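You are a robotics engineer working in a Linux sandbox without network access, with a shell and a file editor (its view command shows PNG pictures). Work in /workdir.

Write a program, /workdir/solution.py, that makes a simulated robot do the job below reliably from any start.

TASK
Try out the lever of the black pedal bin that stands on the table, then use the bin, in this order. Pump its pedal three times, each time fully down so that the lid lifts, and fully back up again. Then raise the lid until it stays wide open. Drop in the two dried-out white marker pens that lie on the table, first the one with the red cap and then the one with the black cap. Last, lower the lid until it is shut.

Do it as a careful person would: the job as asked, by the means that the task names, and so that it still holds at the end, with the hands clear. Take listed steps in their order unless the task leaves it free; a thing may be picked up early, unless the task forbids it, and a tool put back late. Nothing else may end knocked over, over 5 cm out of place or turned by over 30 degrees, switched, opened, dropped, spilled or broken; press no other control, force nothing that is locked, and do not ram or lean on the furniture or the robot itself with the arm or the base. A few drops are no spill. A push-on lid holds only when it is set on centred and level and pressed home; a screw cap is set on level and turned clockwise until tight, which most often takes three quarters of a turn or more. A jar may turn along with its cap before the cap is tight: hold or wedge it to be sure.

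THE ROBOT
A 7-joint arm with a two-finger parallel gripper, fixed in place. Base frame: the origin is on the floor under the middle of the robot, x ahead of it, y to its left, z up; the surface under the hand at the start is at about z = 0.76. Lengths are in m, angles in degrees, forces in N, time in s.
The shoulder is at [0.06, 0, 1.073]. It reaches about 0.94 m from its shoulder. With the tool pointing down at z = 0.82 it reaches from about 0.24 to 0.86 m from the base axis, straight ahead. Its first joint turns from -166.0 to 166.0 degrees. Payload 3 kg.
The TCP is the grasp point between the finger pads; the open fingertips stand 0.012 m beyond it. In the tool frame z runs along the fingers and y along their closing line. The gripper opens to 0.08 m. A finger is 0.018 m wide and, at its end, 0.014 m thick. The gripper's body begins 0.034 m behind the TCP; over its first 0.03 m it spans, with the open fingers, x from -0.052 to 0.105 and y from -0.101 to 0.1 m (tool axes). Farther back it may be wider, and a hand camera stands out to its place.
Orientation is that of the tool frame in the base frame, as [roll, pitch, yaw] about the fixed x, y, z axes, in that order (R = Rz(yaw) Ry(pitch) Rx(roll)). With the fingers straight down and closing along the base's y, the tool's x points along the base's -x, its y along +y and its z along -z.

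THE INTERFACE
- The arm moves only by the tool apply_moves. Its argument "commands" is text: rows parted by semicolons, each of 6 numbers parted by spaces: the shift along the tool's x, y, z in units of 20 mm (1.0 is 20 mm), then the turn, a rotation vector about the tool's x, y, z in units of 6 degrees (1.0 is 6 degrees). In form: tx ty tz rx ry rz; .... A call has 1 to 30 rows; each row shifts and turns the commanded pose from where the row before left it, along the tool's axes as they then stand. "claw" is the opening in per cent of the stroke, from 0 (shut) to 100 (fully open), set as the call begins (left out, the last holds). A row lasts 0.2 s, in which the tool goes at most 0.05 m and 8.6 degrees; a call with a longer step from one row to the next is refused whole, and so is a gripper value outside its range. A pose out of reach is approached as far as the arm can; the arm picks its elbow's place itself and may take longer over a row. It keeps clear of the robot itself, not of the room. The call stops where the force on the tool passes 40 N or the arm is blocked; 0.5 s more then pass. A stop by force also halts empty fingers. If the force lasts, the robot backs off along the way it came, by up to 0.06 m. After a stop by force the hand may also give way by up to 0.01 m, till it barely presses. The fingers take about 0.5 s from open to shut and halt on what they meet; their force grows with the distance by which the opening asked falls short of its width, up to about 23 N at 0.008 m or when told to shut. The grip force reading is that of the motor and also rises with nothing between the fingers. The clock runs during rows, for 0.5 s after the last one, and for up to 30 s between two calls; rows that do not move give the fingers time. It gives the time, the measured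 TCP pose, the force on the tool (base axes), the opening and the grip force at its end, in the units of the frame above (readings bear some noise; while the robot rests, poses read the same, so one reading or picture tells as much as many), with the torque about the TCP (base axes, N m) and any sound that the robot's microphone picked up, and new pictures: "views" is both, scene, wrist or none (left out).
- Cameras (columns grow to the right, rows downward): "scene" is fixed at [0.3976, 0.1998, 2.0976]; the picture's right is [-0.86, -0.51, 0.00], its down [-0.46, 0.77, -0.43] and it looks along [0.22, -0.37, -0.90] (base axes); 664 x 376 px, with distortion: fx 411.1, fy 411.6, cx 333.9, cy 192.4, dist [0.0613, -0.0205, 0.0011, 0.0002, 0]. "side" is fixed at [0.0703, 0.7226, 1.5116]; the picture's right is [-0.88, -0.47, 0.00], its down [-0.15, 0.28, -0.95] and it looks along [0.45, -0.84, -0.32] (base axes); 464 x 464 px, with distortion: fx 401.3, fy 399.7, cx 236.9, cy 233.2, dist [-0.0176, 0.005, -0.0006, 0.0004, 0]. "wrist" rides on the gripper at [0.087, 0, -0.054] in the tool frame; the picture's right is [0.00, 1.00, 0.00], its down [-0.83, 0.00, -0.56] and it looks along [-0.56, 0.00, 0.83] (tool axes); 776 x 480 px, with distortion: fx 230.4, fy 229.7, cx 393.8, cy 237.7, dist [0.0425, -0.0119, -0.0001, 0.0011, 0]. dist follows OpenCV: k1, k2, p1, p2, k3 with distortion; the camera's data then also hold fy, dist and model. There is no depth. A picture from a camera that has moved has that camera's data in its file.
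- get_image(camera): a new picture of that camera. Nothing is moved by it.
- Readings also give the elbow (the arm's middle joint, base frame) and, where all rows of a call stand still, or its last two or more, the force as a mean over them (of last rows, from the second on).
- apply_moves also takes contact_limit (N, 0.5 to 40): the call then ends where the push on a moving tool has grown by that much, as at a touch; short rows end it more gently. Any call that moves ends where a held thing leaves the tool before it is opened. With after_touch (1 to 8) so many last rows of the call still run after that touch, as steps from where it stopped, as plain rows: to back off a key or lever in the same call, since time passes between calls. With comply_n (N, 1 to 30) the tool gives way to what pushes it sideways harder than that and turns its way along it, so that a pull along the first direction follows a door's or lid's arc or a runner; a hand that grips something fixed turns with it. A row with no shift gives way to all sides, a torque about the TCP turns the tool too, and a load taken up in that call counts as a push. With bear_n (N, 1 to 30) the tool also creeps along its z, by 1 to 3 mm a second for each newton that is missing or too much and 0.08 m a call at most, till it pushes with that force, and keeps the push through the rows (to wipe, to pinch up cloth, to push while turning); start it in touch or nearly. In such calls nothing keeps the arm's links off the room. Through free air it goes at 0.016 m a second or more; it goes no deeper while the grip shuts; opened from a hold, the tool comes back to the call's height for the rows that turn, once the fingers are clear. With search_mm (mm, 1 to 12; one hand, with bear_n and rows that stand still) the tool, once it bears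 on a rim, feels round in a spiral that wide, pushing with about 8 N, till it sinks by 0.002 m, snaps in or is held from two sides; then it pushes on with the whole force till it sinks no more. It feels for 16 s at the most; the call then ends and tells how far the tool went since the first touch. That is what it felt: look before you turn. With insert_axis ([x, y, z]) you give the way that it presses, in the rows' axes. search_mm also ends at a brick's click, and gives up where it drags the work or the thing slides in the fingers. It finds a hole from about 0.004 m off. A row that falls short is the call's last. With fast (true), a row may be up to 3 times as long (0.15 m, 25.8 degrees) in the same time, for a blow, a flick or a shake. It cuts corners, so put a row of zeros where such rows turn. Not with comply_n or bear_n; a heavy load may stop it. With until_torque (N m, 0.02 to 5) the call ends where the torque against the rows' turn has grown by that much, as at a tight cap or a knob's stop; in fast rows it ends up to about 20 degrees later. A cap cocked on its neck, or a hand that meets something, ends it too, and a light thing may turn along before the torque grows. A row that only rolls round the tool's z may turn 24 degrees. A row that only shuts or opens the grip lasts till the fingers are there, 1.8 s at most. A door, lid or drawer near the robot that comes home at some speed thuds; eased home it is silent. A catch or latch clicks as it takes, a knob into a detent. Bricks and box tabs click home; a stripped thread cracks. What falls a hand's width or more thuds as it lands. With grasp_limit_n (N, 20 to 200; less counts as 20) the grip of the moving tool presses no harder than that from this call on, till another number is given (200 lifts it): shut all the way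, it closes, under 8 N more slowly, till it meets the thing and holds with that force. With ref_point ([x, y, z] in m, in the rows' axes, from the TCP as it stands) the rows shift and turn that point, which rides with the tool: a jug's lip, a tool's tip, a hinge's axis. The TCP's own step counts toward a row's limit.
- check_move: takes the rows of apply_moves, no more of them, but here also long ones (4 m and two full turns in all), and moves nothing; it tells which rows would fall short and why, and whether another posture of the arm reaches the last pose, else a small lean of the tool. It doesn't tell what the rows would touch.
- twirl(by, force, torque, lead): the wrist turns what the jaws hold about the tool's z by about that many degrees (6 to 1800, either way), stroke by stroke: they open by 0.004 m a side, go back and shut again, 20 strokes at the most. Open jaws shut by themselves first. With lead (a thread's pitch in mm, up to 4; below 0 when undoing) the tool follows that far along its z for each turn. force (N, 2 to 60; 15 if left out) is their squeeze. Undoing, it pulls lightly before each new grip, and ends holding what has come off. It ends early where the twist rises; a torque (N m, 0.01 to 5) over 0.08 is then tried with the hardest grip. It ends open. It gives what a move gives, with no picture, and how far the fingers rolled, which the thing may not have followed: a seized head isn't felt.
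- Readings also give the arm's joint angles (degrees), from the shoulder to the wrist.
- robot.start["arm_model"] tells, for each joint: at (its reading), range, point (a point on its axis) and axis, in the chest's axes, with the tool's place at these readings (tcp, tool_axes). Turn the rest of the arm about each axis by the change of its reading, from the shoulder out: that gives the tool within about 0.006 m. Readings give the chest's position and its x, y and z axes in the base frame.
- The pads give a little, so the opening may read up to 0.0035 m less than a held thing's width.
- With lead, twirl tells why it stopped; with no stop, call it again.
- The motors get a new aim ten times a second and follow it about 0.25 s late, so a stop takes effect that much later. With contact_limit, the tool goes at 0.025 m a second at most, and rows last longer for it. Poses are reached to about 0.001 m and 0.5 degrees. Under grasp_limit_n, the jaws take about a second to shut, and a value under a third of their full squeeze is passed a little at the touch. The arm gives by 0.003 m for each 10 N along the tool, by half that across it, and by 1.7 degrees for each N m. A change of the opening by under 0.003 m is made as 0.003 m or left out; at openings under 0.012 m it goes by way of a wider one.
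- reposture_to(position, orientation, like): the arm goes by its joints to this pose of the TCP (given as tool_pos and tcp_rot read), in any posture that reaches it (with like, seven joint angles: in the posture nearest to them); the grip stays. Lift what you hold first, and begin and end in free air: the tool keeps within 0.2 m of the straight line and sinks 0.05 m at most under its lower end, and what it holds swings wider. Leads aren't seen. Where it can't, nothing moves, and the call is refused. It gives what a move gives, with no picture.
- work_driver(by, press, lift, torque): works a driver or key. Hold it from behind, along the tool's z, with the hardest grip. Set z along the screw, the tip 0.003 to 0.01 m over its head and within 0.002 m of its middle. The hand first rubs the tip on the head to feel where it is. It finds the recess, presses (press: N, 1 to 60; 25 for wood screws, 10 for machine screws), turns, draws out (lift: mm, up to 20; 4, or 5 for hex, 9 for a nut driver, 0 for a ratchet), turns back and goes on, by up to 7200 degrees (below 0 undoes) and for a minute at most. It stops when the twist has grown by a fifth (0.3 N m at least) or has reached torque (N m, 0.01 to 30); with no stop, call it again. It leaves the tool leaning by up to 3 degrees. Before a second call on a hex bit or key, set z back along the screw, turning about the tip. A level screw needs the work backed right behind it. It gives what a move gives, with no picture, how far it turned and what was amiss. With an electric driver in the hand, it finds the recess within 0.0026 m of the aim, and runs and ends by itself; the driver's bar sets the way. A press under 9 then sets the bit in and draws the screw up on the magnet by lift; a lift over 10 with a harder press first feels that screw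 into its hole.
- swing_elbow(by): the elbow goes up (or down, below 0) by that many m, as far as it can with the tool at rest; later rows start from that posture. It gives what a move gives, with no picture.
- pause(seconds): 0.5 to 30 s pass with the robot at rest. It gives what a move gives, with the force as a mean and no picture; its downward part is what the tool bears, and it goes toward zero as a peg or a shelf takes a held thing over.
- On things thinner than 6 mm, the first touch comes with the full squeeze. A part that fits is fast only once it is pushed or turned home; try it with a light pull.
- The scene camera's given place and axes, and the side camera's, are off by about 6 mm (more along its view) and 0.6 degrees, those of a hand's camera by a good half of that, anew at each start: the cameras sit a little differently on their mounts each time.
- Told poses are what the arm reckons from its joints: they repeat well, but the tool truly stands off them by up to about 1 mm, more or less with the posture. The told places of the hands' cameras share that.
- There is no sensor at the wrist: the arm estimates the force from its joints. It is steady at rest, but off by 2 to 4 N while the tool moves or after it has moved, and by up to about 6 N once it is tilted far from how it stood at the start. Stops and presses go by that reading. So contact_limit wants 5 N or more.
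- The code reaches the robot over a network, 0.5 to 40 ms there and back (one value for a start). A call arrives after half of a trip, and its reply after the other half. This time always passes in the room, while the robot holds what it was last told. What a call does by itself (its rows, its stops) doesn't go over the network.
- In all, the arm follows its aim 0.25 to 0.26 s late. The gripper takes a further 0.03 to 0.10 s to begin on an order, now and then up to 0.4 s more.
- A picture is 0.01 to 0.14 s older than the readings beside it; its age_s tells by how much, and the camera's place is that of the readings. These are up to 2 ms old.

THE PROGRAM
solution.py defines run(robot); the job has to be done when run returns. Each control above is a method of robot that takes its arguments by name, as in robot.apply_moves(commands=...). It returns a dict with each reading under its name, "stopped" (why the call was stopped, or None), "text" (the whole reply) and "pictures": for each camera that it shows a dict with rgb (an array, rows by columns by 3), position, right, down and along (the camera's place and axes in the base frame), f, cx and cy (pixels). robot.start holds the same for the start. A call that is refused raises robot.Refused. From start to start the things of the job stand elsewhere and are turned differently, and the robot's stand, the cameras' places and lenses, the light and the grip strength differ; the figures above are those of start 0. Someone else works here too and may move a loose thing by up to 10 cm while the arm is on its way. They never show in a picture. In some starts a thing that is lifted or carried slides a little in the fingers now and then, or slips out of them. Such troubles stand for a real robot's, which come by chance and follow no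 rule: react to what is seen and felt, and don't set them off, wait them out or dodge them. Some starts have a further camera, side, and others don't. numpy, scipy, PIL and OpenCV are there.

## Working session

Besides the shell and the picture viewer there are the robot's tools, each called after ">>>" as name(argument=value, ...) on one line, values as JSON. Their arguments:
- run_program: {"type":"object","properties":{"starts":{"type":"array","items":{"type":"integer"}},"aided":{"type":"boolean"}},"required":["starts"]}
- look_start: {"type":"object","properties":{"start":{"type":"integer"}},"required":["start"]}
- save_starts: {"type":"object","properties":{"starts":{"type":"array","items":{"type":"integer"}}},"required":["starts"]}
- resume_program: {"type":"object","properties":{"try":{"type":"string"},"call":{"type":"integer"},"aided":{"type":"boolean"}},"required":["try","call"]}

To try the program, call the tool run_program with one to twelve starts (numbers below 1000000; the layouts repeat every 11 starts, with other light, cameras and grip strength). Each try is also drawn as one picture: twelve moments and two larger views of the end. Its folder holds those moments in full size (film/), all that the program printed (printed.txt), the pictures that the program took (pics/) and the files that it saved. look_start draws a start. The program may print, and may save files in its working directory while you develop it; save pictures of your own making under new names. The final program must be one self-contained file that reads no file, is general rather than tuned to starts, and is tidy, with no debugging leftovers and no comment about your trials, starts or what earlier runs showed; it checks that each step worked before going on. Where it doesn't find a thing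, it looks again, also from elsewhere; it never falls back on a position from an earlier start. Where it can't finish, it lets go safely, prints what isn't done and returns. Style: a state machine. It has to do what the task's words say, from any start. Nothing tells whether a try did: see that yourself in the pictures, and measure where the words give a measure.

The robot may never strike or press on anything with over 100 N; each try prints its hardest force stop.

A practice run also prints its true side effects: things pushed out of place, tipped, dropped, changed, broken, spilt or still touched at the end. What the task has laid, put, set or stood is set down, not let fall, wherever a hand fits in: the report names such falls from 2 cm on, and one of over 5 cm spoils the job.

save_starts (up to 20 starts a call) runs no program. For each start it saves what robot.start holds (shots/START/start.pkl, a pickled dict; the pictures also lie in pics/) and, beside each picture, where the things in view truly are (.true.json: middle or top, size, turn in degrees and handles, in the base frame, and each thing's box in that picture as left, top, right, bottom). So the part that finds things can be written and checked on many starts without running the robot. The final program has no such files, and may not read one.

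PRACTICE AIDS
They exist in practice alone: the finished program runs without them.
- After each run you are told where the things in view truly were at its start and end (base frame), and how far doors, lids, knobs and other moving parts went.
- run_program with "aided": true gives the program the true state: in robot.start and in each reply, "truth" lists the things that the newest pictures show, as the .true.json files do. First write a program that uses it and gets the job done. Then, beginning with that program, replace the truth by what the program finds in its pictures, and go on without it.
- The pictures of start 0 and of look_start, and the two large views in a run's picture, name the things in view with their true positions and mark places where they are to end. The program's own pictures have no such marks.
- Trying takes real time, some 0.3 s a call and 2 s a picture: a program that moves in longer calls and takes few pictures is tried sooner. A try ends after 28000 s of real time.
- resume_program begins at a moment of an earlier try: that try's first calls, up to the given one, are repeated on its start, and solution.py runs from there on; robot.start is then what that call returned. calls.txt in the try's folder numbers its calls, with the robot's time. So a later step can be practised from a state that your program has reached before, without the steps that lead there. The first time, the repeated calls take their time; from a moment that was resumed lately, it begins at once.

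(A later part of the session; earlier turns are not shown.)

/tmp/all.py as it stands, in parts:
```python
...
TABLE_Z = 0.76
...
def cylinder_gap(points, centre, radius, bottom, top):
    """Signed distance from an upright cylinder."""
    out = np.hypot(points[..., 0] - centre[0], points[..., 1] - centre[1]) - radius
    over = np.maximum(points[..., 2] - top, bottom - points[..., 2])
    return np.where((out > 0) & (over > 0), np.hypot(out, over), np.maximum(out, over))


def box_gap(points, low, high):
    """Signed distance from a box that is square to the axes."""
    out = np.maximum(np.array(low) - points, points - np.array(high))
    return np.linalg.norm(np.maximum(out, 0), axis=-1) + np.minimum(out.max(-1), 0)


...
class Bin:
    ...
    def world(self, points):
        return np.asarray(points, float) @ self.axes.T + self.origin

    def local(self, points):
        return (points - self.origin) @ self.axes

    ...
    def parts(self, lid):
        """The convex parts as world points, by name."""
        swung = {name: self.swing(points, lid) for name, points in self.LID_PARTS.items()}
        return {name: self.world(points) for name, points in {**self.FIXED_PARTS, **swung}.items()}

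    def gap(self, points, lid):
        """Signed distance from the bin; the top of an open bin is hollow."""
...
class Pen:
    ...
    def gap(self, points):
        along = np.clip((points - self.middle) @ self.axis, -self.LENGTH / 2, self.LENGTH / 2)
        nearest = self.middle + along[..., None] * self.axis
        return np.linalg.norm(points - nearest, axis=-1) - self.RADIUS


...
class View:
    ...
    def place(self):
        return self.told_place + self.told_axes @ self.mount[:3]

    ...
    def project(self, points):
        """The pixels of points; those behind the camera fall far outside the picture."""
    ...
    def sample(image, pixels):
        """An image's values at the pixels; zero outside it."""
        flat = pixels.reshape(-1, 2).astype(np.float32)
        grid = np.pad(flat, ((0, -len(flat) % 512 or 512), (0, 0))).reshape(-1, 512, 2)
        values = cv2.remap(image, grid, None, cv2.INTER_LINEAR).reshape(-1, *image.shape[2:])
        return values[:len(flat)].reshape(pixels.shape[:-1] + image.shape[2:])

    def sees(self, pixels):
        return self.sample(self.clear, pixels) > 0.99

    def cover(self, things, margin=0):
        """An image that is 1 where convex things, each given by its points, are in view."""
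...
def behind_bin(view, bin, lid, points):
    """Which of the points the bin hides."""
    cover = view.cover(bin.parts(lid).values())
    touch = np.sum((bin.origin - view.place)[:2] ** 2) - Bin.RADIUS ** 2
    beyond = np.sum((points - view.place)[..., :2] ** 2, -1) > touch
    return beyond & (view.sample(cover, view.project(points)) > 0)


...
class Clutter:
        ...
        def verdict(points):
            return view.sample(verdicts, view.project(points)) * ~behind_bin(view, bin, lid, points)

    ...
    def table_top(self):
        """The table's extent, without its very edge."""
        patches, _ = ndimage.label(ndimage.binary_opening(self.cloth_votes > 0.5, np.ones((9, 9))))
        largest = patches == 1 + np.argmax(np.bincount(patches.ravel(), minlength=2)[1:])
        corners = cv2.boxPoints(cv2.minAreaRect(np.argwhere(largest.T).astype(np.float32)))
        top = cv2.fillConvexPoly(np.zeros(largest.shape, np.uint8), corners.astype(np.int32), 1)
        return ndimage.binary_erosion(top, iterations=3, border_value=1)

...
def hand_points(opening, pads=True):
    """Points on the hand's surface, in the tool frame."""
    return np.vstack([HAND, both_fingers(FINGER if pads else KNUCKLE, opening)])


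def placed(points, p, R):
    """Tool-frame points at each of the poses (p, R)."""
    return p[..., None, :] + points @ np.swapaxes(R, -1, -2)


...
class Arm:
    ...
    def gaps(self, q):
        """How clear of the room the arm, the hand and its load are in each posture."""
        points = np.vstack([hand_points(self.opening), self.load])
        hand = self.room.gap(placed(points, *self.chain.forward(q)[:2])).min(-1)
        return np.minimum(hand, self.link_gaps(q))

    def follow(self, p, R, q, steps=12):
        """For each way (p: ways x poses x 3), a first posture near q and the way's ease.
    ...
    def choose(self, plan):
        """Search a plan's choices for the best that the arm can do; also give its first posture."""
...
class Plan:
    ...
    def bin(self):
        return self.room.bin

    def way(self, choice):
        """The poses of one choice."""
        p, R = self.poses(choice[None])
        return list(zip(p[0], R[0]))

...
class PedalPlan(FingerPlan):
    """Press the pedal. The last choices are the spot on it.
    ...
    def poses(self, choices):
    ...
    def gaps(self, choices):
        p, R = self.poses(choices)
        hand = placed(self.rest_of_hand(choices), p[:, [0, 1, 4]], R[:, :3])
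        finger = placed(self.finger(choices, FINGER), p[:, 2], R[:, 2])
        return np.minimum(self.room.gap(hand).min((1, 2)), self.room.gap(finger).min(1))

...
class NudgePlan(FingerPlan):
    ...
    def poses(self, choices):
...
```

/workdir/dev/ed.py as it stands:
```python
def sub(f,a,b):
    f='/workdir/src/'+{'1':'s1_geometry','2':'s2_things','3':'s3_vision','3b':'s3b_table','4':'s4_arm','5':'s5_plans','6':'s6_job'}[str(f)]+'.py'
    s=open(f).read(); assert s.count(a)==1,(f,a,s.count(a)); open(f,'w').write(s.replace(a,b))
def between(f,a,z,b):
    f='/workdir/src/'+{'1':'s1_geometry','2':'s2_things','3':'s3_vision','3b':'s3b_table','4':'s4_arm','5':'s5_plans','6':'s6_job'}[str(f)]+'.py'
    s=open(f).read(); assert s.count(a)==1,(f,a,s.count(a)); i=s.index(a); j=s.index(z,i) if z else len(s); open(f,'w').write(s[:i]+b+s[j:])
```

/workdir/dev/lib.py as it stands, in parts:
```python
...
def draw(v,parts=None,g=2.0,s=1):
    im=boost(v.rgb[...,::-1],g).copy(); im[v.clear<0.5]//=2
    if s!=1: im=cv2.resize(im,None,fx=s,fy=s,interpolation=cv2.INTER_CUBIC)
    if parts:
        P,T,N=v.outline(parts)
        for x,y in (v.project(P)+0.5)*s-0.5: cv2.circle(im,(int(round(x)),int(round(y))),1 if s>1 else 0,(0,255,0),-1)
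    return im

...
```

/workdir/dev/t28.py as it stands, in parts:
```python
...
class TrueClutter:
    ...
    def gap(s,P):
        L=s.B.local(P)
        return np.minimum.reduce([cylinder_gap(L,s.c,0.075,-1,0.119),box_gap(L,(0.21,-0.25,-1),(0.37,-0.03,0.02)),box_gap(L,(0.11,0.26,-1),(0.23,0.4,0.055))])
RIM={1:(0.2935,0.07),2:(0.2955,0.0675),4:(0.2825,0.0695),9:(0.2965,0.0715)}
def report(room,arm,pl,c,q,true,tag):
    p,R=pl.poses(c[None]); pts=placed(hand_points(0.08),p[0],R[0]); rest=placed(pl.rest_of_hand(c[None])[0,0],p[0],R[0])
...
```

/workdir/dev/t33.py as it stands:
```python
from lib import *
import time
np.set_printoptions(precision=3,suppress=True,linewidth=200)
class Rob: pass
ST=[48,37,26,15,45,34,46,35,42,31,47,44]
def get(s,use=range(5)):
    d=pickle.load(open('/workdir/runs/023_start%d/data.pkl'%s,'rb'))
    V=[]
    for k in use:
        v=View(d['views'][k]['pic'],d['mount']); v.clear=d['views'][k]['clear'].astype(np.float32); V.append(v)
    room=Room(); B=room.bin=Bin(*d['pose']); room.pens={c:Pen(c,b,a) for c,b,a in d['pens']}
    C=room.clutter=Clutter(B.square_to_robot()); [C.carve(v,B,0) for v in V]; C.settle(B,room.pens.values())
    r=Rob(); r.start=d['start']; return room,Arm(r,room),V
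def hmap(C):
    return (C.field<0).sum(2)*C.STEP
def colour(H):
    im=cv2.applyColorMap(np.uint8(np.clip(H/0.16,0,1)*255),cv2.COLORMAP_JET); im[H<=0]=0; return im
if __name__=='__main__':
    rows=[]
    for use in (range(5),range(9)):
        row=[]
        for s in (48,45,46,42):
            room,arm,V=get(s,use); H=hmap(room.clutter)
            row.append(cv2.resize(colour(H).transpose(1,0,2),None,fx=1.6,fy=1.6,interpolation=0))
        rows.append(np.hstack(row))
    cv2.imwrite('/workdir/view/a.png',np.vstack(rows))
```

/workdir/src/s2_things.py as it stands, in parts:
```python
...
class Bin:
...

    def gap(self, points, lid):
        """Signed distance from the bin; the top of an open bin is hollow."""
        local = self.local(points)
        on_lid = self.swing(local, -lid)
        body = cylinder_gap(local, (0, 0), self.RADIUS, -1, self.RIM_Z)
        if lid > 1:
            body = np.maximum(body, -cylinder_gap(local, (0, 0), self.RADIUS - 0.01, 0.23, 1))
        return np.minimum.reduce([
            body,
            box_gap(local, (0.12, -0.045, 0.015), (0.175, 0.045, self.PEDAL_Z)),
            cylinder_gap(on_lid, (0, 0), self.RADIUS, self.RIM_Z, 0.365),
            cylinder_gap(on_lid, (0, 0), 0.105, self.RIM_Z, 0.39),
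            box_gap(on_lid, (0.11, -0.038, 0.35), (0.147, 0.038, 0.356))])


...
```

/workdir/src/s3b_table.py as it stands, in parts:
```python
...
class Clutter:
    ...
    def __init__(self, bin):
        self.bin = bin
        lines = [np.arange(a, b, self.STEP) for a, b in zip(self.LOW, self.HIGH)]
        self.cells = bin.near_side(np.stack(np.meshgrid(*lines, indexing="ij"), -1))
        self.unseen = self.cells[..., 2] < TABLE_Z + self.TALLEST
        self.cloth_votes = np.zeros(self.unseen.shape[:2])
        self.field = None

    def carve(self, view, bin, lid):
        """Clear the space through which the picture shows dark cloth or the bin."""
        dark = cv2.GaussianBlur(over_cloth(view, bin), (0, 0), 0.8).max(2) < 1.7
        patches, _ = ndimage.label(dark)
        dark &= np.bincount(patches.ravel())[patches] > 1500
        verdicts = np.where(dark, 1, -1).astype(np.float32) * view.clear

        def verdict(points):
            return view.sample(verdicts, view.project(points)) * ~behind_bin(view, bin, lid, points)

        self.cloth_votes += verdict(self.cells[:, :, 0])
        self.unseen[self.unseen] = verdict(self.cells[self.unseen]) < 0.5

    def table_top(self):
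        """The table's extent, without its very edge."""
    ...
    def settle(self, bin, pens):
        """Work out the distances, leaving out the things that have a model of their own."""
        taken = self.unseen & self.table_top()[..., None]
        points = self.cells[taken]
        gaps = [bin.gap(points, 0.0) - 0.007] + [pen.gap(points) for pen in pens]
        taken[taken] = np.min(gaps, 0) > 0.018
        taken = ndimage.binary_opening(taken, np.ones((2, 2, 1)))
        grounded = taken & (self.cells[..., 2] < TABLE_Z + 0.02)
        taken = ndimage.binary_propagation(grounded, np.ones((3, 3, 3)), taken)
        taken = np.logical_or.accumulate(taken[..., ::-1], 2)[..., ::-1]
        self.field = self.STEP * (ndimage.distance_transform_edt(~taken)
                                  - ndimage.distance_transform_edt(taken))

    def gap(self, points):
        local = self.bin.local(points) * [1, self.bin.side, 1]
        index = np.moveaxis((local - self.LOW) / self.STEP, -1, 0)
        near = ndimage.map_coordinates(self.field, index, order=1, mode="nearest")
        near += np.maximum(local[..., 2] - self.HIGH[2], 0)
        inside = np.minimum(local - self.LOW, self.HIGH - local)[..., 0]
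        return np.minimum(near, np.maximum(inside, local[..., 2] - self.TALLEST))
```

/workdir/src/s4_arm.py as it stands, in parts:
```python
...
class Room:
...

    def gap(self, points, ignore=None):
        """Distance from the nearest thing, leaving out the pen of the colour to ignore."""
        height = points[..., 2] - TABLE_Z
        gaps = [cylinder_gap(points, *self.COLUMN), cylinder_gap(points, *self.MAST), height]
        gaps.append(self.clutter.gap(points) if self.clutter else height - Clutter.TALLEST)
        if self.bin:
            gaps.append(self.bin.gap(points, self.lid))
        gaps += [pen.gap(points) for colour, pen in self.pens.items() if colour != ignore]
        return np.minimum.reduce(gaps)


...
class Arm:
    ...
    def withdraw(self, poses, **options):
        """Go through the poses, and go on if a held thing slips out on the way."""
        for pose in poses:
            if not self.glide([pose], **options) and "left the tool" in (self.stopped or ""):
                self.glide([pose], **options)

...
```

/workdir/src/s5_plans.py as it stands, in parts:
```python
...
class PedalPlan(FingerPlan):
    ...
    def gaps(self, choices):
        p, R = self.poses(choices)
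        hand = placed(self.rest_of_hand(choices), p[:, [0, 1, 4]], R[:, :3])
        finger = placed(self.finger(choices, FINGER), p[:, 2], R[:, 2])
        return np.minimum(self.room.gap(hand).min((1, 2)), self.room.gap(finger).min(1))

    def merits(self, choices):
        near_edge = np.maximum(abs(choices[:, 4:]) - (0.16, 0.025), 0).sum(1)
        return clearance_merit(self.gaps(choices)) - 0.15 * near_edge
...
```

View /workdir/view/a.png

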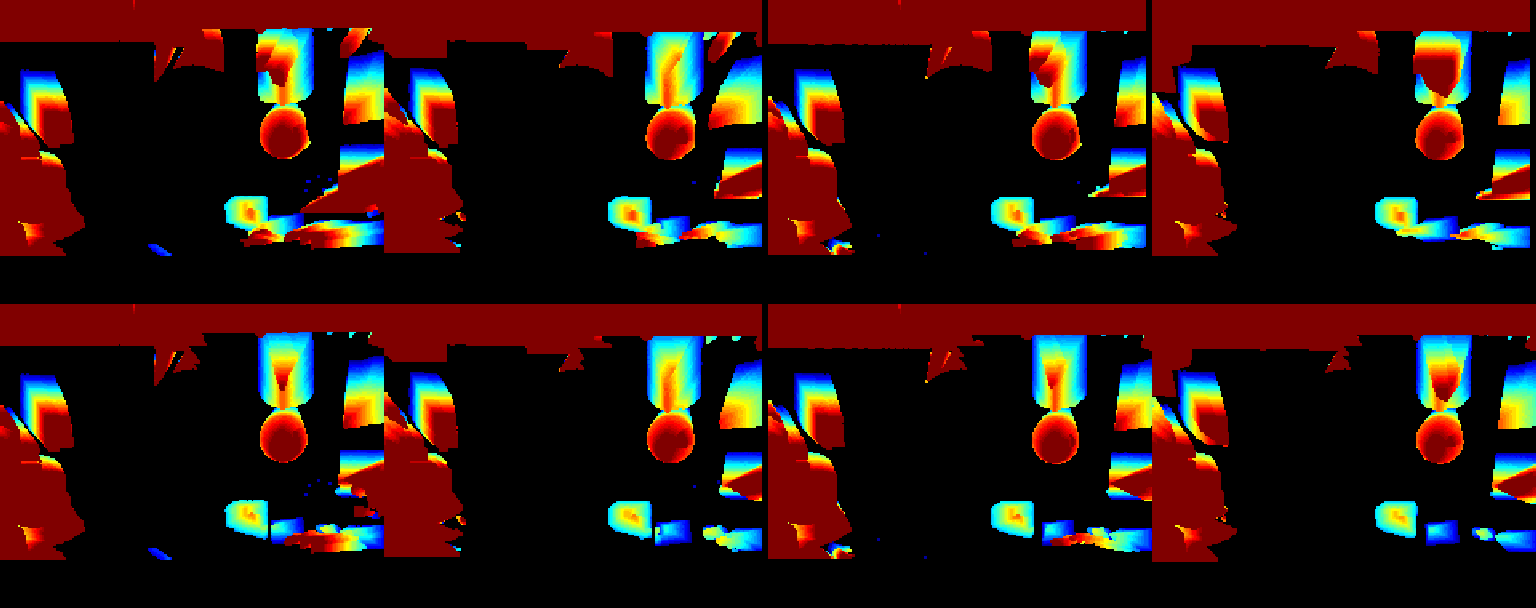

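```bash
cd /workdir/dev; cat > t34.py <<'EOF'
from t33 import *
def proven(C,V,B,taken):
    top=C.table_top()
    P=C.cells[taken]; I=np.argwhere(taken); h=P[:,2]-TABLE_Z
    W=np.zeros(taken.shape[:2])
    for v in V:
        px=v.project(P); ok=v.sees(px)
        low=np.full(v.grey.shape,1.0,np.float32); u=px[ok].round().astype(int)
        np.minimum.at(low,(u[:,1],u[:,0]),h[ok])
        low=cv2.erode(low,np.ones((5,5)))
        land=v.place+(P-v.place)*((TABLE_Z-v.place[2])/(P[:,2]-v.place[2]))[:,None]
        L=(C.bin.local(land)*[1,C.bin.side,1]-C.LOW)/C.STEP
        on=ndimage.map_coordinates(1.0*top,L[:,:2].T,order=0)>0.5
        cov=v.sample(v.cover(B.parts(0).values()),px)>0
        l=np.zeros(len(P)); l[ok]=low[u[:,1],u[:,0]]
        w=ok&on&~behind_bin(v,B,0,P)&(h<l+0.012)
        np.maximum.at(W,(I[w,0],I[w,1]),l[w])
    return W
def raw(C,room):
    taken=C.unseen&C.table_top()[...,None]
    return taken
if __name__=='__main__':
    rows=[]
    for use in (range(5),range(9)):
        row=[]
        for s in (48,45,46,42):
            room,arm,V=get(s,use); C=room.clutter; H=hmap(C); t0=time.time()
            W=proven(C,V,room.bin,raw(C,room))*(H>0); print(time.time()-t0)
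            im=colour(W); im[(W<=0)&(H>0)]=70
            row.append(cv2.resize(im.transpose(1,0,2),None,fx=1.6,fy=1.6,interpolation=0))
        rows.append(np.hstack(row))
    cv2.imwrite('/workdir/view/a.png',np.vstack(rows))
EOF
python3 t34.py
```

```text
0.6585967540740967
0.5864670276641846
0.5488908290863037
0.5346090793609619
0.8464658260345459
0.8995859622955322
0.8028080463409424
0.8334274291992188
```

View /workdir/view/a.png

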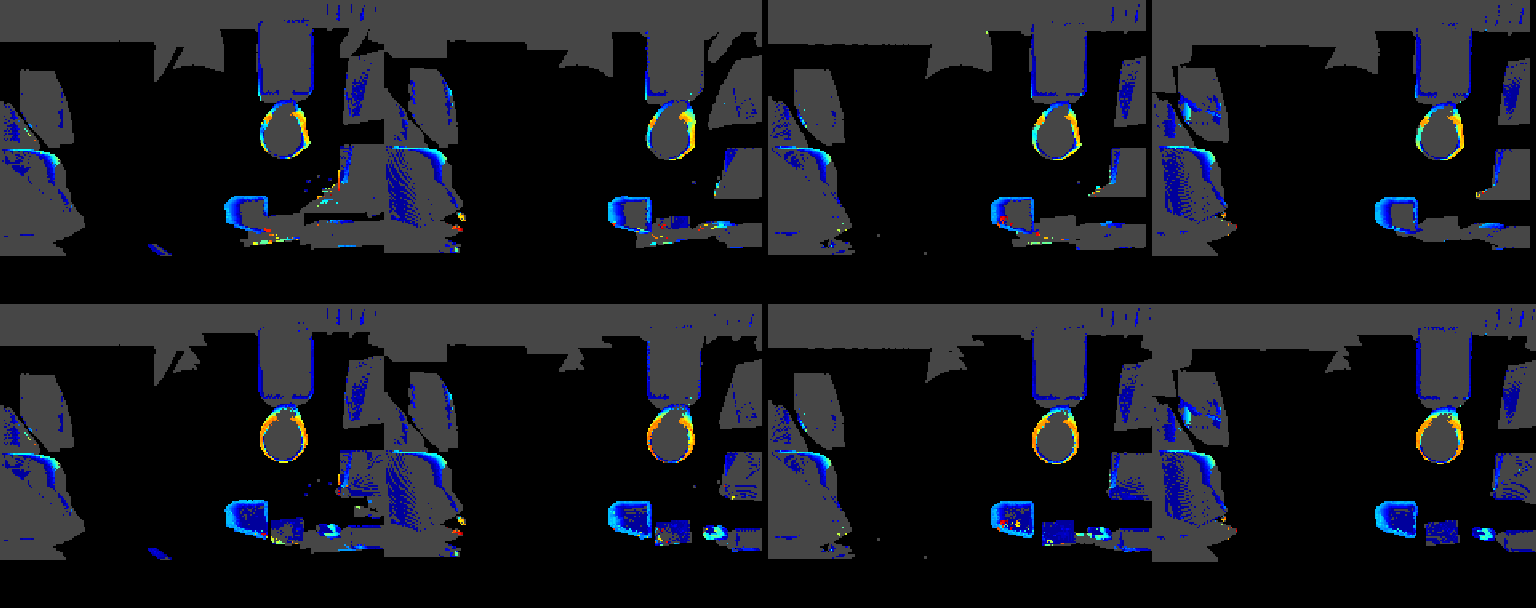

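```bash
cd /workdir/dev; cp -r ../src /workdir/dev/src_v1; cat > e5.py <<'EOF'
from ed import *
sub('3b','''        self.cloth_votes = np.zeros(self.unseen.shape[:2])
        self.field = None
''','''        self.cloth_votes = np.zeros(self.unseen.shape[:2])
        self.outlines = []
        self.field = None
''')
sub('3b','''        self.unseen[self.unseen] = verdict(self.cells[self.unseen]) < 0.5
''','''        self.unseen[self.unseen] = verdict(self.cells[self.unseen]) < 0.5
        self.outlines.append((view, (verdicts < 0) * (1 - view.cover(bin.parts(lid).values(), 2))))
''')
between('3b','''        taken = np.logical_or.accumulate(taken[..., ::-1], 2)[..., ::-1]
''','''    def gap(self, points):
        local = self.bin''','''        self.measure(np.logical_or.accumulate(taken[..., ::-1], 2)[..., ::-1])

    def measure(self, taken):
        self.field = self.STEP * (ndimage.distance_transform_edt(~taken)
                                  - ndimage.distance_transform_edt(taken))

    def least_heights(self):
        """For each place, how high a thing must be there to explain the pictures.

        A ray that shows a thing meets it no lower than where the ray leaves the unseen space.
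        """
        top = self.table_top()
        least = np.zeros(top.shape)
        x, y, z = np.nonzero(self.unseen & top[..., None])
        for view, things in self.outlines:
            pixels = view.project(self.cells[x, y, z])
            shown = view.sample(things * view.cover([self.cells[top, 0]]), pixels) > 0.99
            columns, rows = np.int32(pixels[shown].round()).T
            heights = z[shown] * self.STEP
            exits = np.ones(things.shape)
            np.minimum.at(exits, (rows, columns), heights)
            exits = ndimage.minimum_filter(exits, 5)[rows, columns]
            np.maximum.at(least, (x[shown], y[shown]), exits * (heights < exits + 0.012))
        return least

    def trim(self, middle, span):
        """Carving leaves a roof over flat things: cut it off the wide ones near this place."""
        taken, least = self.field < 0, self.least_heights()
        cores, count = ndimage.label(ndimage.distance_transform_edt(taken[..., 0]) > 7)
        apart, nearest = ndimage.distance_transform_edt(cores == 0, return_indices=True)
        near = np.linalg.norm(self.cells[:, :, 0] - middle, axis=-1) < span
        things = cores[tuple(nearest)] * (apart < 11) * near
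        for thing in (things == label for label in range(1, count + 1)):
            heights = least[thing & (least > 0)]
            if len(heights) > 20:
                taken[thing, int(np.percentile(heights, 97) / self.STEP) + 3:] = False
        self.measure(taken)

''')
sub(2,'''    def gap(self, points, lid):
        """Signed distance from the bin; the top of an open bin is hollow."""''','''    def gap(self, points, lid, pressed=False):
        """Signed distance from the bin, whose pedal may be pressed; an open bin's top is hollow."""''')
sub(2,'''        return np.minimum.reduce([
            body,
            box_gap(local, (0.12, -0.045, 0.015), (0.175, 0.045, self.PEDAL_Z)),''','''        pedal_z = self.PEDAL_Z - pressed * self.PEDAL_TRAVEL
        return np.minimum.reduce([
            body,
            box_gap(local, (0.12, -0.045, 0.0), (0.175, 0.045, pedal_z)),''')
sub(4,'''    def gap(self, points, ignore=None):''','''    def gap(self, points, ignore=None, pressed=False):''')
sub(4,'''            gaps.append(self.bin.gap(points, self.lid))''','''            gaps.append(self.bin.gap(points, self.lid, pressed))''')
sub(4,'''        """Go through the poses, and go on if a held thing slips out on the way."""
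        for pose in poses:
            if not''','''        """Rise through the poses above the hand, and go on if a held thing slips out on the way."""
        for pose in [pose for pose in poses if pose[0][2] > self.p[2]]:
            if not''')
sub(5,'''        return np.minimum(self.room.gap(hand).min((1, 2)), self.room.gap(finger).min(1))

    def merits(self, choices):
        near_edge''','''        return np.minimum(self.room.gap(hand, pressed=True).min((1, 2)),
                          self.room.gap(finger).min(1))

    def merits(self, choices):
        near_edge''')
EOF
python3 e5.py; cat > t35.py <<'EOF'
from t33 import *
rows=[]
for ss in ((48,37,26,15),(45,34,46,35),(42,31,47,44)):
    row=[]
    for s in ss:
        room,arm,V=get(s); C=room.clutter; B=room.bin; t0=time.time()
        C.trim(B.world([0.175,0,0]),0.25); H=hmap(C)
        def at(x,y):
            i=((C.bin.local(B.world([x,y,0]))*[1,C.bin.side,1]-C.LOW)/C.STEP).round().astype(int); return H[i[0],i[1]]
        print(s,'tub',at(0.29,0.07),'scale',at(0.29,-0.12),round(time.time()-t0,1))
        row.append(cv2.resize(colour(H).transpose(1,0,2)[:150,110:],None,fx=2.8,fy=2.8,interpolation=0))
    rows.append(np.hstack(row))
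cv2.imwrite('/workdir/view/a.png',np.vstack(rows))
EOF
python3 t35.py
```

```text
48 tub 0.13 scale 0.065 0.7
37 tub 0.13 scale 0.065 0.6
26 tub 0.13 scale 0.065 0.8
15 tub 0.13 scale 0.12 0.7
45 tub 0.13 scale 0.115 0.7
34 tub 0.13 scale 0.07 0.7
46 tub 0.13 scale 0.06 0.7
35 tub 0.13 scale 0.06 0.7
42 tub 0.13 scale 0.13 0.7
31 tub 0.13 scale 0.13 0.7
47 tub 0.13 scale 0.13 0.7
44 tub 0.13 scale 0.125 0.7
```

View /workdir/view/a.png

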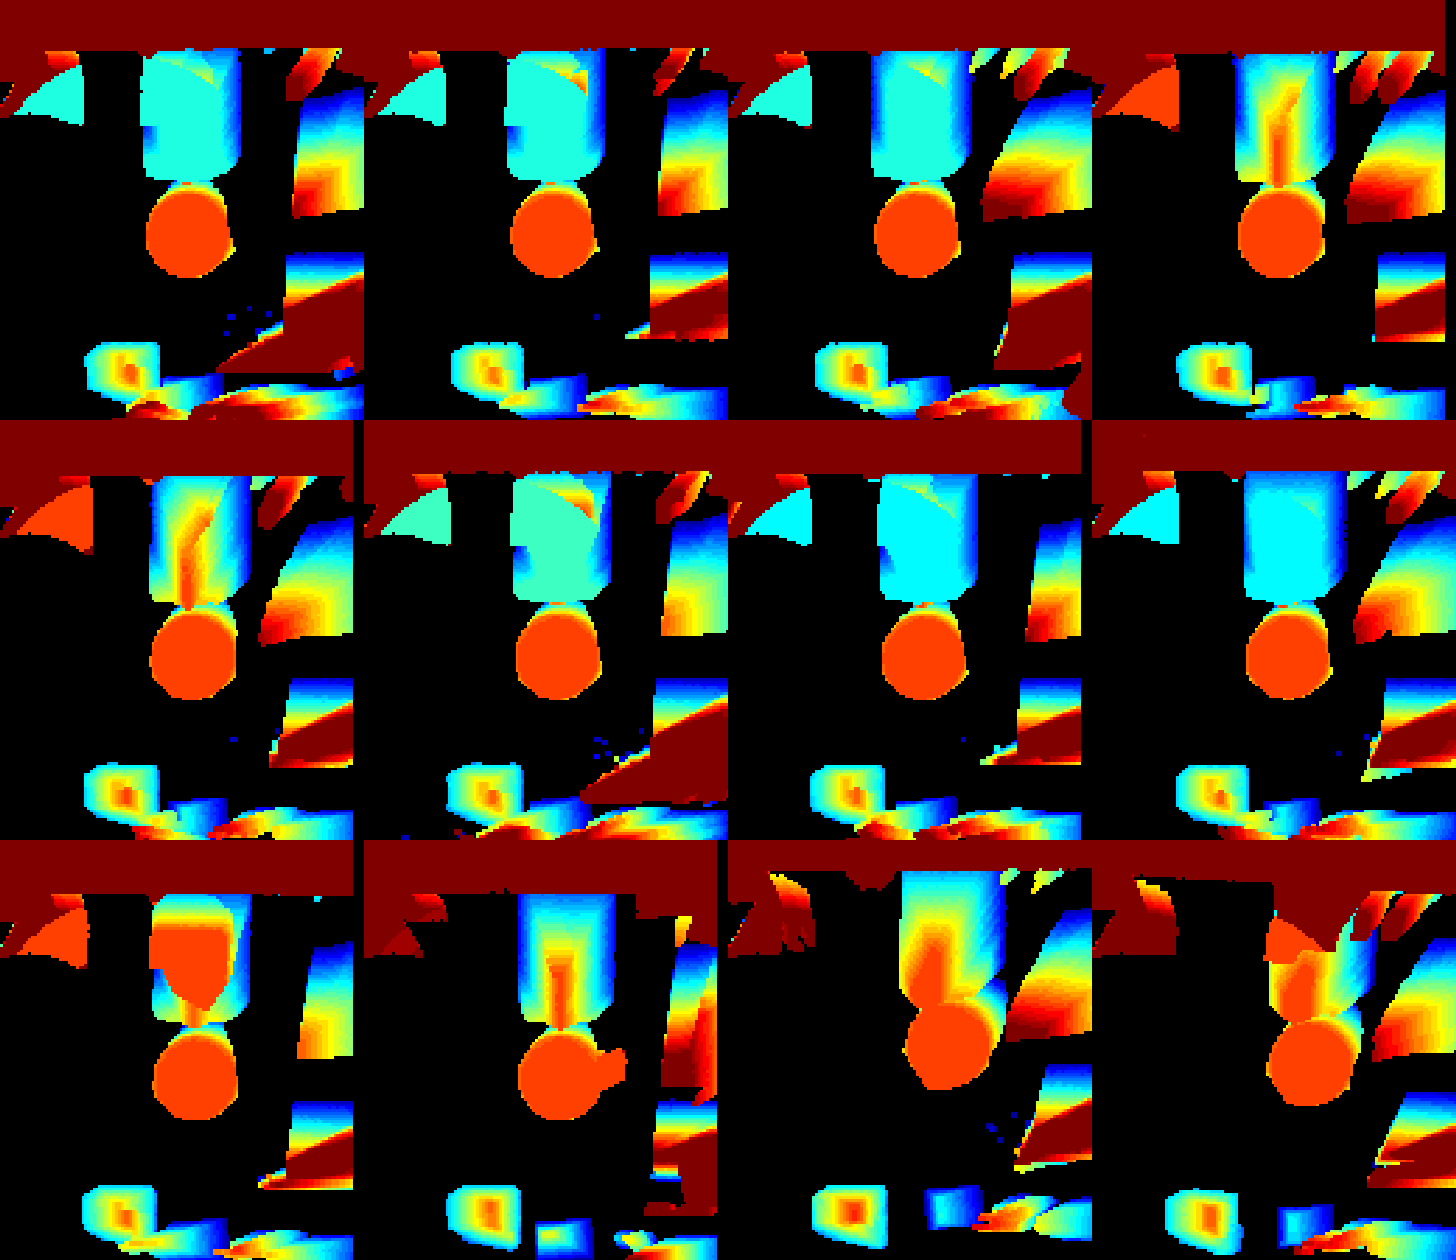

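```bash
cd /workdir/dev; cat > t36.py <<'EOF'
from t33 import *
def least_heights(self,k):
    top = self.table_top()
    least = np.zeros(top.shape)
    x, y, z = np.nonzero(self.unseen & top[..., None])
    for view, things in self.outlines:
        pixels = view.project(self.cells[x, y, z])
        shown = view.sample(things * view.cover([self.cells[top, 0]]), pixels) > 0.99
        columns, rows = np.int32(pixels[shown].round()).T
        heights = z[shown] * self.STEP
        exits = np.ones(things.shape)
        np.minimum.at(exits, (rows, columns), heights)
        exits = ndimage.minimum_filter(exits, k)[rows, columns]
        np.maximum.at(least, (x[shown], y[shown]), exits * (heights < exits + 0.012))
    return least
for s in ST:
    room,arm,V=get(s); C=room.clutter; B=room.bin; taken=C.field<0
    def at(x,y): return tuple(((C.bin.local(B.world([x,y,0]))*[1,C.bin.side,1]-C.LOW)/C.STEP).round().astype(int)[:2])
    D=ndimage.distance_transform_edt(taken[...,0])
    merge=next((t for t in range(15,2,-1) if (lambda L:L[at(0.29,0.07)]==L[at(0.29,-0.12)]!=0)(ndimage.label(D>t)[0])),0)
    cores,count=ndimage.label(D>10); apart,nearest=ndimage.distance_transform_edt(cores==0,return_indices=True)
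    near=np.linalg.norm(C.cells[:,:,0]-B.world([0.175,0,0]),axis=-1)<0.25
    things=cores[tuple(nearest)]*(apart<15)*near
    out=[]
    for k in (5,7,9):
        L=least_heights(C,k); O=ndimage.grey_opening(L,(2,2))
        for nm,pt in (('T',(0.29,0.07)),('S',(0.29,-0.12))):
            m=things==things[at(*pt)]; h=np.sort(L[m])[::-1]
            out.append('%s%d %s o%d'%(nm,k,(h[[0,10,20,40]]*1000).astype(int),O[m].max()*1000))
    print(s,'merge',merge,' | '.join(out))
EOF
python3 t36.py
```

```text
48 merge 6 T5 [125 115 115 110] o115 | S5 [70 40 25 15] o30 | T7 [120 115 105 100] o115 | S7 [60 20 15 15] o20 | T9 [115 100  95  85] o110 | S9 [20 15 10  5] o5
37 merge 5 T5 [115 115 110 110] o110 | S5 [60 40 30 20] o35 | T7 [115 110 105  95] o110 | S7 [55 25 15 10] o25 | T9 [110 100  95  80] o95 | S9 [20 15 10  5] o10
26 merge 6 T5 [120 115 115 110] o115 | S5 [65 35 25 15] o25 | T7 [115 110 105 100] o110 | S7 [55 25 15 10] o20 | T9 [115 105 100  90] o110 | S9 [20 15 10 10] o15
15 merge 8 T5 [140 115 115 110] o115 | S5 [70 45 25 15] o25 | T7 [115 105 100  85] o110 | S7 [65 20 15  5] o10 | T9 [110  95  90  70] o110 | S9 [20 15 10  0] o10
45 merge 8 T5 [120 115 115 110] o115 | S5 [75 45 30 20] o35 | T7 [115 110 105 100] o105 | S7 [60 20 20 10] o15 | T9 [115 100  90  80] o90 | S9 [60 15 10  0] o10
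34 merge 6 T5 [115 115 110 110] o115 | S5 [70 40 20 15] o50 | T7 [110 110 105 100] o105 | S7 [60 20 15 10] o20 | T9 [110 100  90  85] o90 | S9 [60 10 10  0] o10
46 merge 5 T5 [120 115 115 110] o115 | S5 [65 35 25 20] o35 | T7 [115 105 105  95] o110 | S7 [60 25 20 10] o25 | T9 [110 100  95  80] o100 | S9 [60 15 10  5] o10
35 merge 6 T5 [115 115 110 110] o115 | S5 [55 25 20 10] o35 | T7 [115 110 105 100] o110 | S7 [50 25 15  5] o15 | T9 [110 100  95  80] o95 | S9 [20 10  5  0] o5
42 merge 7 T5 [120 115 115 110] o110 | S5 [70 40 30 20] o40 | T7 [115 110 110 100] o110 | S7 [50 30 20 10] o25 | T9 [110 100  90  80] o90 | S9 [40 20 10  5] o10
31 merge 6 T5 [115 110 110 105] o110 | S5 [155 130  50  25] o130 | T7 [110 105  95  80] o110 | S7 [155 130  25   5] o130 | T9 [105  95  85  70] o95 | S9 [145 130   5   0] o130
47 merge 0 T5 [120 115 110 100] o115 | S5 [120 115 110 100] o115 | T7 [115 110 100  90] o110 | S7 [115 110 100  90] o110 | T9 [115 105  90  70] o110 | S9 [115 105  90  70] o110
44 merge 0 T5 [120 115 115 110] o115 | S5 [120 115 115 110] o115 | T7 [120 115 110 100] o110 | S7 [120 115 110 100] o110 | T9 [115 110 105  90] o105 | S9 [115 110 105  90] o105
```

```bash
cd /workdir/dev; cat > e6.py <<'EOF'
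from ed import *
sub('3b','exits = ndimage.minimum_filter(exits, 5)[rows, columns]','exits = ndimage.minimum_filter(exits, 7)[rows, columns]')
sub('3b','''        return least

''','''        return ndimage.grey_opening(least, (2, 2))

''')
between('3b','''        taken, least = self.field < 0, self.least_heights()
''','''    def gap(self, points):
        local = self.bin''','''        taken, least = self.field < 0, self.least_heights()
        near = np.linalg.norm(self.cells[:, :, 0] - middle, axis=-1) < span
        wide = self.STEP * ndimage.distance_transform_edt(taken[..., 0]) > 0.05
        cores, count = ndimage.label(wide & near)
        apart, nearest = ndimage.distance_transform_edt(cores == 0, self.STEP, return_indices=True)
        things = cores[tuple(nearest)] * (apart < 0.075) * near
        for label in range(1, count + 1):
            height = least[things == label].max()
            if height > 0:
                taken[things == label, round((height + 0.02) / self.STEP):] = False
        self.measure(taken)

''')
EOF
python3 e6.py; python3 t35.py
```

```text
48 tub 0.135 scale 0.04 0.5
37 tub 0.13 scale 0.045 0.7
26 tub 0.13 scale 0.04 0.6
15 tub 0.13 scale 0.03 0.7
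45 tub 0.125 scale 0.035 0.7
34 tub 0.125 scale 0.04 0.6
46 tub 0.13 scale 0.045 0.7
35 tub 0.13 scale 0.035 0.7
42 tub 0.13 scale 0.045 0.7
31 tub 0.13 scale 0.13 0.6
47 tub 0.13 scale 0.13 0.6
44 tub 0.13 scale 0.125 0.6
```

View /workdir/view/a.png

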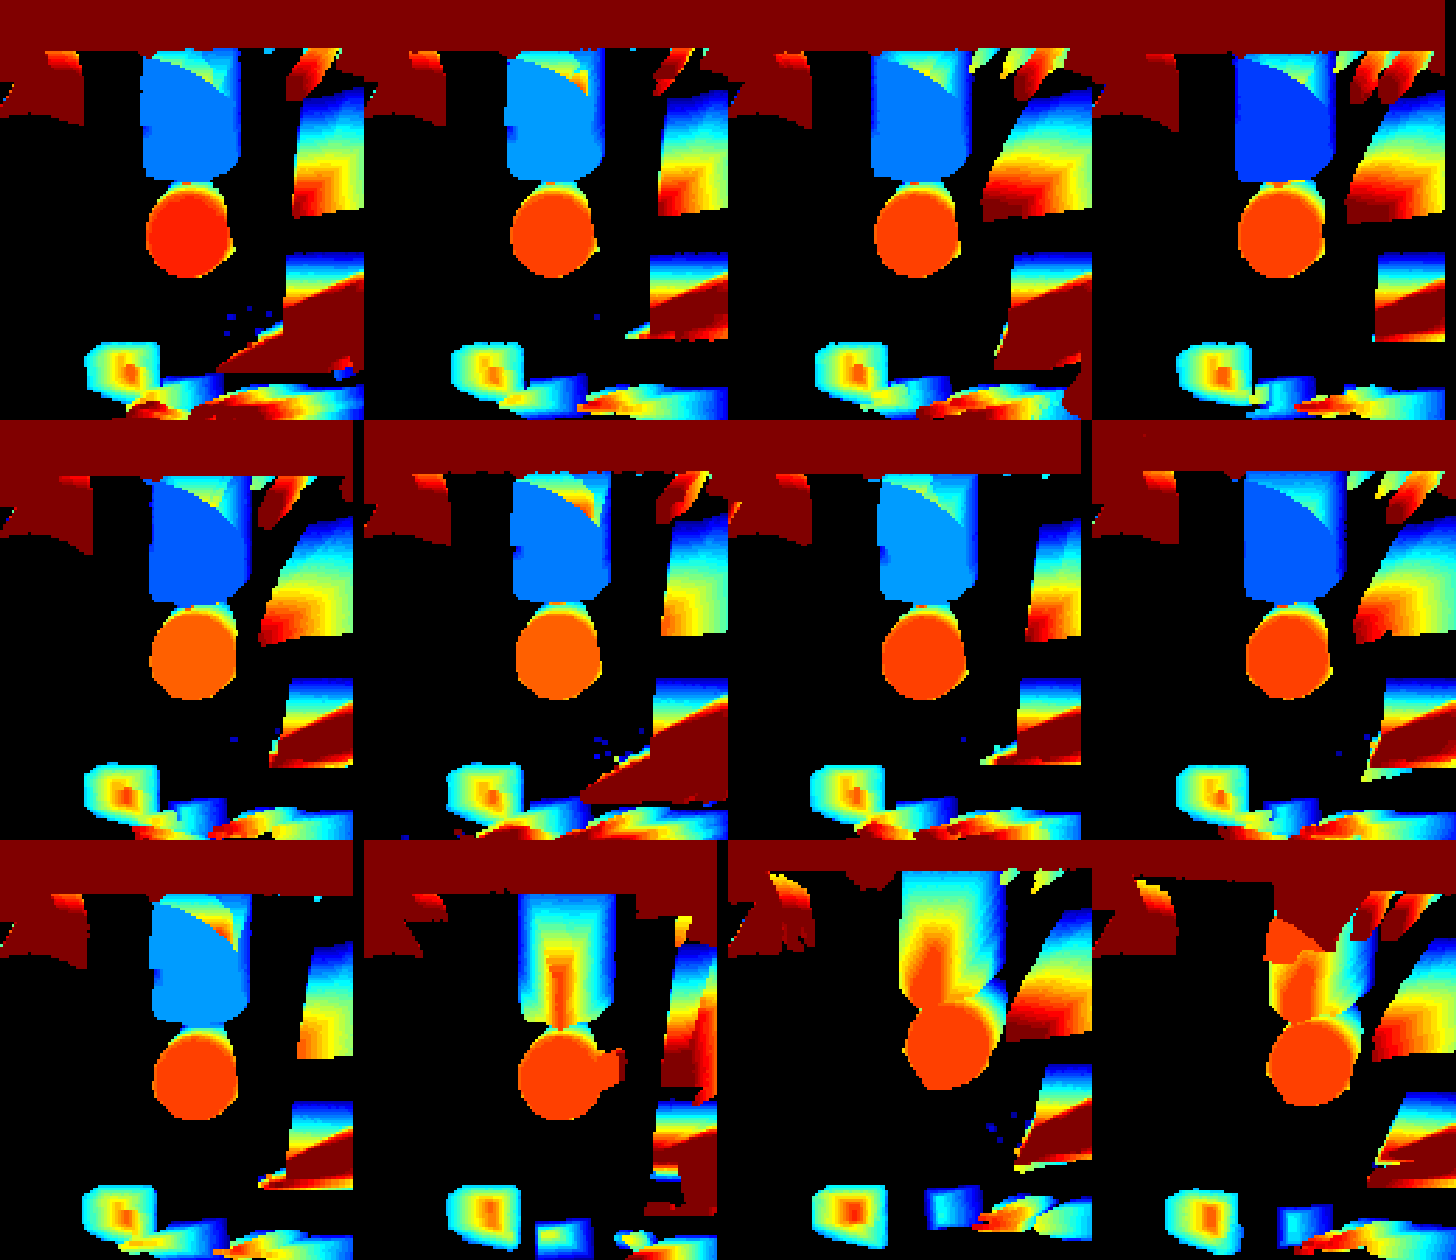

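```bash
cd /workdir/dev; cat > t37.py <<'EOF'
from t33 import *
room,arm,V=get(31); C=room.clutter; B=room.bin
L=C.least_heights(); I=np.argwhere(L>0.06); P=B.local(C.cells[I[:,0],I[:,1],0]); m=(P[:,1]<-0.02)&(P[:,0]>0.15)&(P[:,0]<0.4)
print(np.c_[P[m,:2],L[L>0.06][m]][::3])
W=B.world(np.c_[P[m,:2],L[L>0.06][m]])
ims=[]
for v,th in C.outlines[1:]:
    im=draw(v,g=1.5); im[th>0.5,0]=255
    for x,y in v.project(W): cv2.circle(im,(int(x),int(y)),1,(0,0,255),-1)
    ims.append(im)
cv2.imwrite('/workdir/view/a.png',np.vstack([np.hstack(ims[:2]),np.hstack(ims[2:])]))
EOF
python3 t37.py
```

```text
[[ 0.278 -0.193  0.13 ]
 [ 0.283 -0.193  0.13 ]]
```

View /workdir/view/a.png

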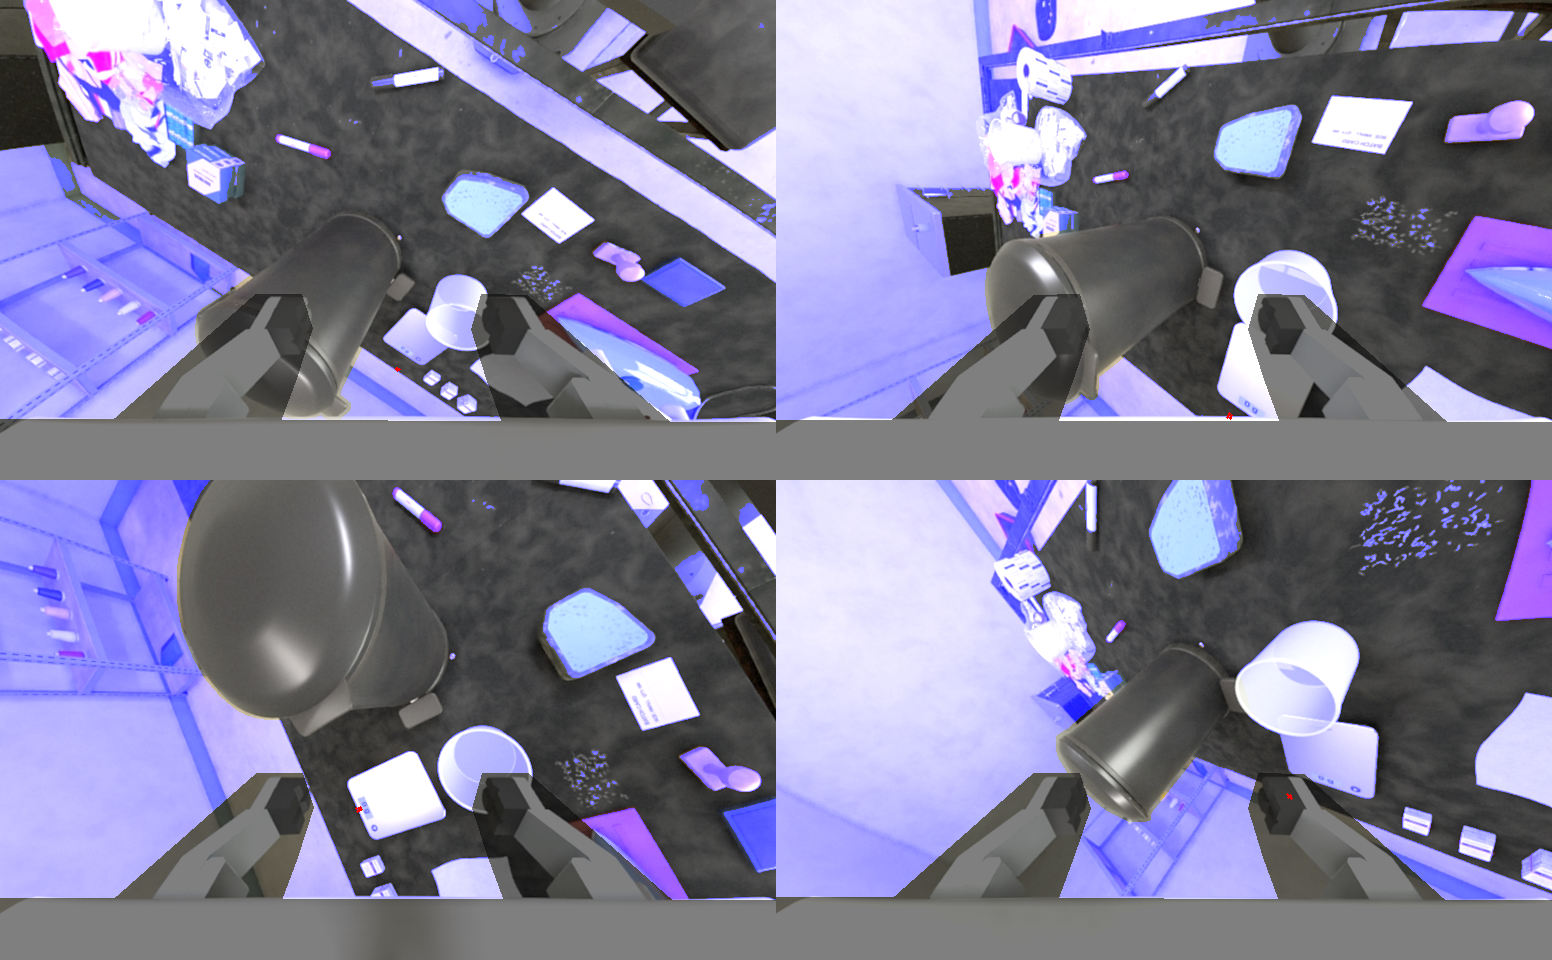

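```bash
cd /workdir/dev; cat > e7.py <<'EOF'
from ed import *
sub('3b','''        self.outlines.append((view, (verdicts < 0) * (1 - view.cover(bin.parts(lid).values(), 2))))
''','''        own_or_bin = (view.clear < 1) | (view.cover(bin.parts(lid).values()) > 0)
        self.outlines.append((view, ~dark & ~ndimage.maximum_filter(own_or_bin, 15)))
''')
EOF
python3 e7.py; python3 t35.py; nproc
cat > t38.py <<'EOF'
import os
os.environ['OMP_NUM_THREADS']=os.environ['OPENBLAS_NUM_THREADS']='1'
from t33 import *
from multiprocessing import Pool
cv2.setNumThreads(1)
RIM={1:(0.2935,0.07),2:(0.2955,0.0675),4:(0.2825,0.0695),9:(0.2965,0.0715)}
def true_gaps(room,pl,c,s):
    B=room.bin; p,R=pl.poses(c[None]); ps=np.linspace(p[0,1],p[0,4],30)
    L=B.local(placed(hand_points(0.08),ps,R[0,0]))
    return np.array([cylinder_gap(L,(0,0),0.125,-1,0.39).min(),cylinder_gap(L,RIM.get(s%11,(9,9)),0.075,-1,0.119).min(),box_gap(L,(0.21,-0.25,-1),(0.37,-0.03,0.02)).min()])*1000
def one(a):
    s,use,kw=a
    room,arm,V=get(s,use); B=room.bin; room.clutter.trim(B.world([0.175,0,0]),0.25); out=[]
    for seed in range(kw.get('seeds',3)):
        arm.random=np.random.default_rng(seed); pl=PedalPlan(room); pl.__dict__.update(kw); t0=time.time()
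        c,q=arm.choose(pl); p,R=pl.poses(c[None])
        out.append('%d %s plan %5.1f true %s ease %.3f el %d %.0fs'%(s,c.round(2),pl.gaps(c[None])[0]*1000,true_gaps(room,pl,c,s).round(),arm.follow(p,R,q[None])[1][0],np.degrees(q[3]),time.time()-t0))
    return '\n'.join(out)
if __name__=='__main__':
    use=eval(sys.argv[1]); kw=eval(sys.argv[2])
    with Pool(4) as P:
        for r in P.imap(one,[(s,use,kw) for s in kw.get('st',ST[:10])]): print(r,flush=True)
EOF
python3 t38.py 'range(5)' 'dict(seeds=2)'
```

```text
48 tub 0.125 scale 0.04 0.7
37 tub 0.13 scale 0.045 0.6
26 tub 0.125 scale 0.035 0.6
15 tub 0.115 scale 0.035 0.7
45 tub 0.125 scale 0.035 0.7
34 tub 0.12 scale 0.04 0.7
46 tub 0.12 scale 0.045 0.6
35 tub 0.125 scale 0.035 0.6
42 tub 0.125 scale 0.045 0.6
31 tub 0.12 scale 0.045 0.6
47 tub 0.12 scale 0.12 0.6
44 tub 0.13 scale 0.125 0.5
2
48 [ 0.3   0.21  0.07 -0.14  0.16 -0.01] plan   2.9 true [ 3.  5. 31.] ease -0.011 el 53 9s
48 [0.44 0.2  0.53 0.8  0.15 0.03] plan  -6.5 true [-7. -2. 44.] ease -0.001 el 100 8s
37 [0.37 0.17 0.5  0.08 0.16 0.04] plan  -3.7 true [-4. -3. 48.] ease -0.002 el 101 9s
37 [0.35 0.16 0.51 0.73 0.16 0.04] plan  -3.7 true [-4. -3. 48.] ease -0.003 el 102 8s
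26 [0.44 0.21 0.56 0.93 0.15 0.03] plan  -7.0 true [-7. -2. 42.] ease -0.002 el 100 9s
26 [0.36 0.17 0.52 0.54 0.16 0.04] plan  -4.9 true [-5. -1. 49.] ease -0.002 el 102 8s
15 [ 0.31  0.17 -2.67  1.    0.16  0.  ] plan  -4.1 true [-4.  5.  6.] ease -0.002 el 54 9s
15 [ 0.3   0.18 -2.72  0.77  0.16 -0.  ] plan  -5.9 true [-5.  4.  3.] ease -0.002 el 54 8s
45 [ 0.32  0.07 -2.58  0.2   0.16  0.01] plan  -0.8 true [-1.  6.  1.] ease -0.005 el 54 10s
45 [0.44 0.2  0.5  0.75 0.15 0.04] plan  -1.1 true [-1.  2. 46.] ease -0.001 el 103 11s
34 [0.38 0.17 0.5  0.78 0.16 0.04] plan   0.1 true [ 0.  0. 48.] ease -0.002 el 103 10s
34 [0.45 0.19 0.5  1.   0.15 0.04] plan   0.2 true [ 0.  1. 45.] ease -0.001 el 102 10s
46 [0.46 0.2  0.5  0.44 0.16 0.04] plan   4.3 true [ 4.  1. 47.] ease -0.002 el 103 10s
46 [0.44 0.21 0.5  0.67 0.16 0.04] plan   3.9 true [ 4.  1. 48.] ease -0.002 el 103 10s
35 [0.42 0.21 0.48 0.58 0.16 0.04] plan   4.5 true [ 5.  1. 49.] ease -0.001 el 103 11s
35 [0.4  0.19 0.5  1.   0.16 0.04] plan   4.8 true [ 5. -0. 49.] ease -0.003 el 104 9s
42 [0.42 0.19 0.47 0.65 0.16 0.04] plan   2.7 true [ 3. -1. 48.] ease -0.001 el 104 5s
42 [0.42 0.19 0.5  0.12 0.16 0.04] plan   3.3 true [ 4.  1. 48.] ease -0.002 el 104 4s
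31 [0.46 0.22 0.51 0.62 0.16 0.03] plan   3.3 true [ 3.  0. 45.] ease -0.002 el 104 4s
31 [0.47 0.2  0.5  0.11 0.16 0.04] plan   4.2 true [ 5.  1. 46.] ease -0.002 el 104 4s
```

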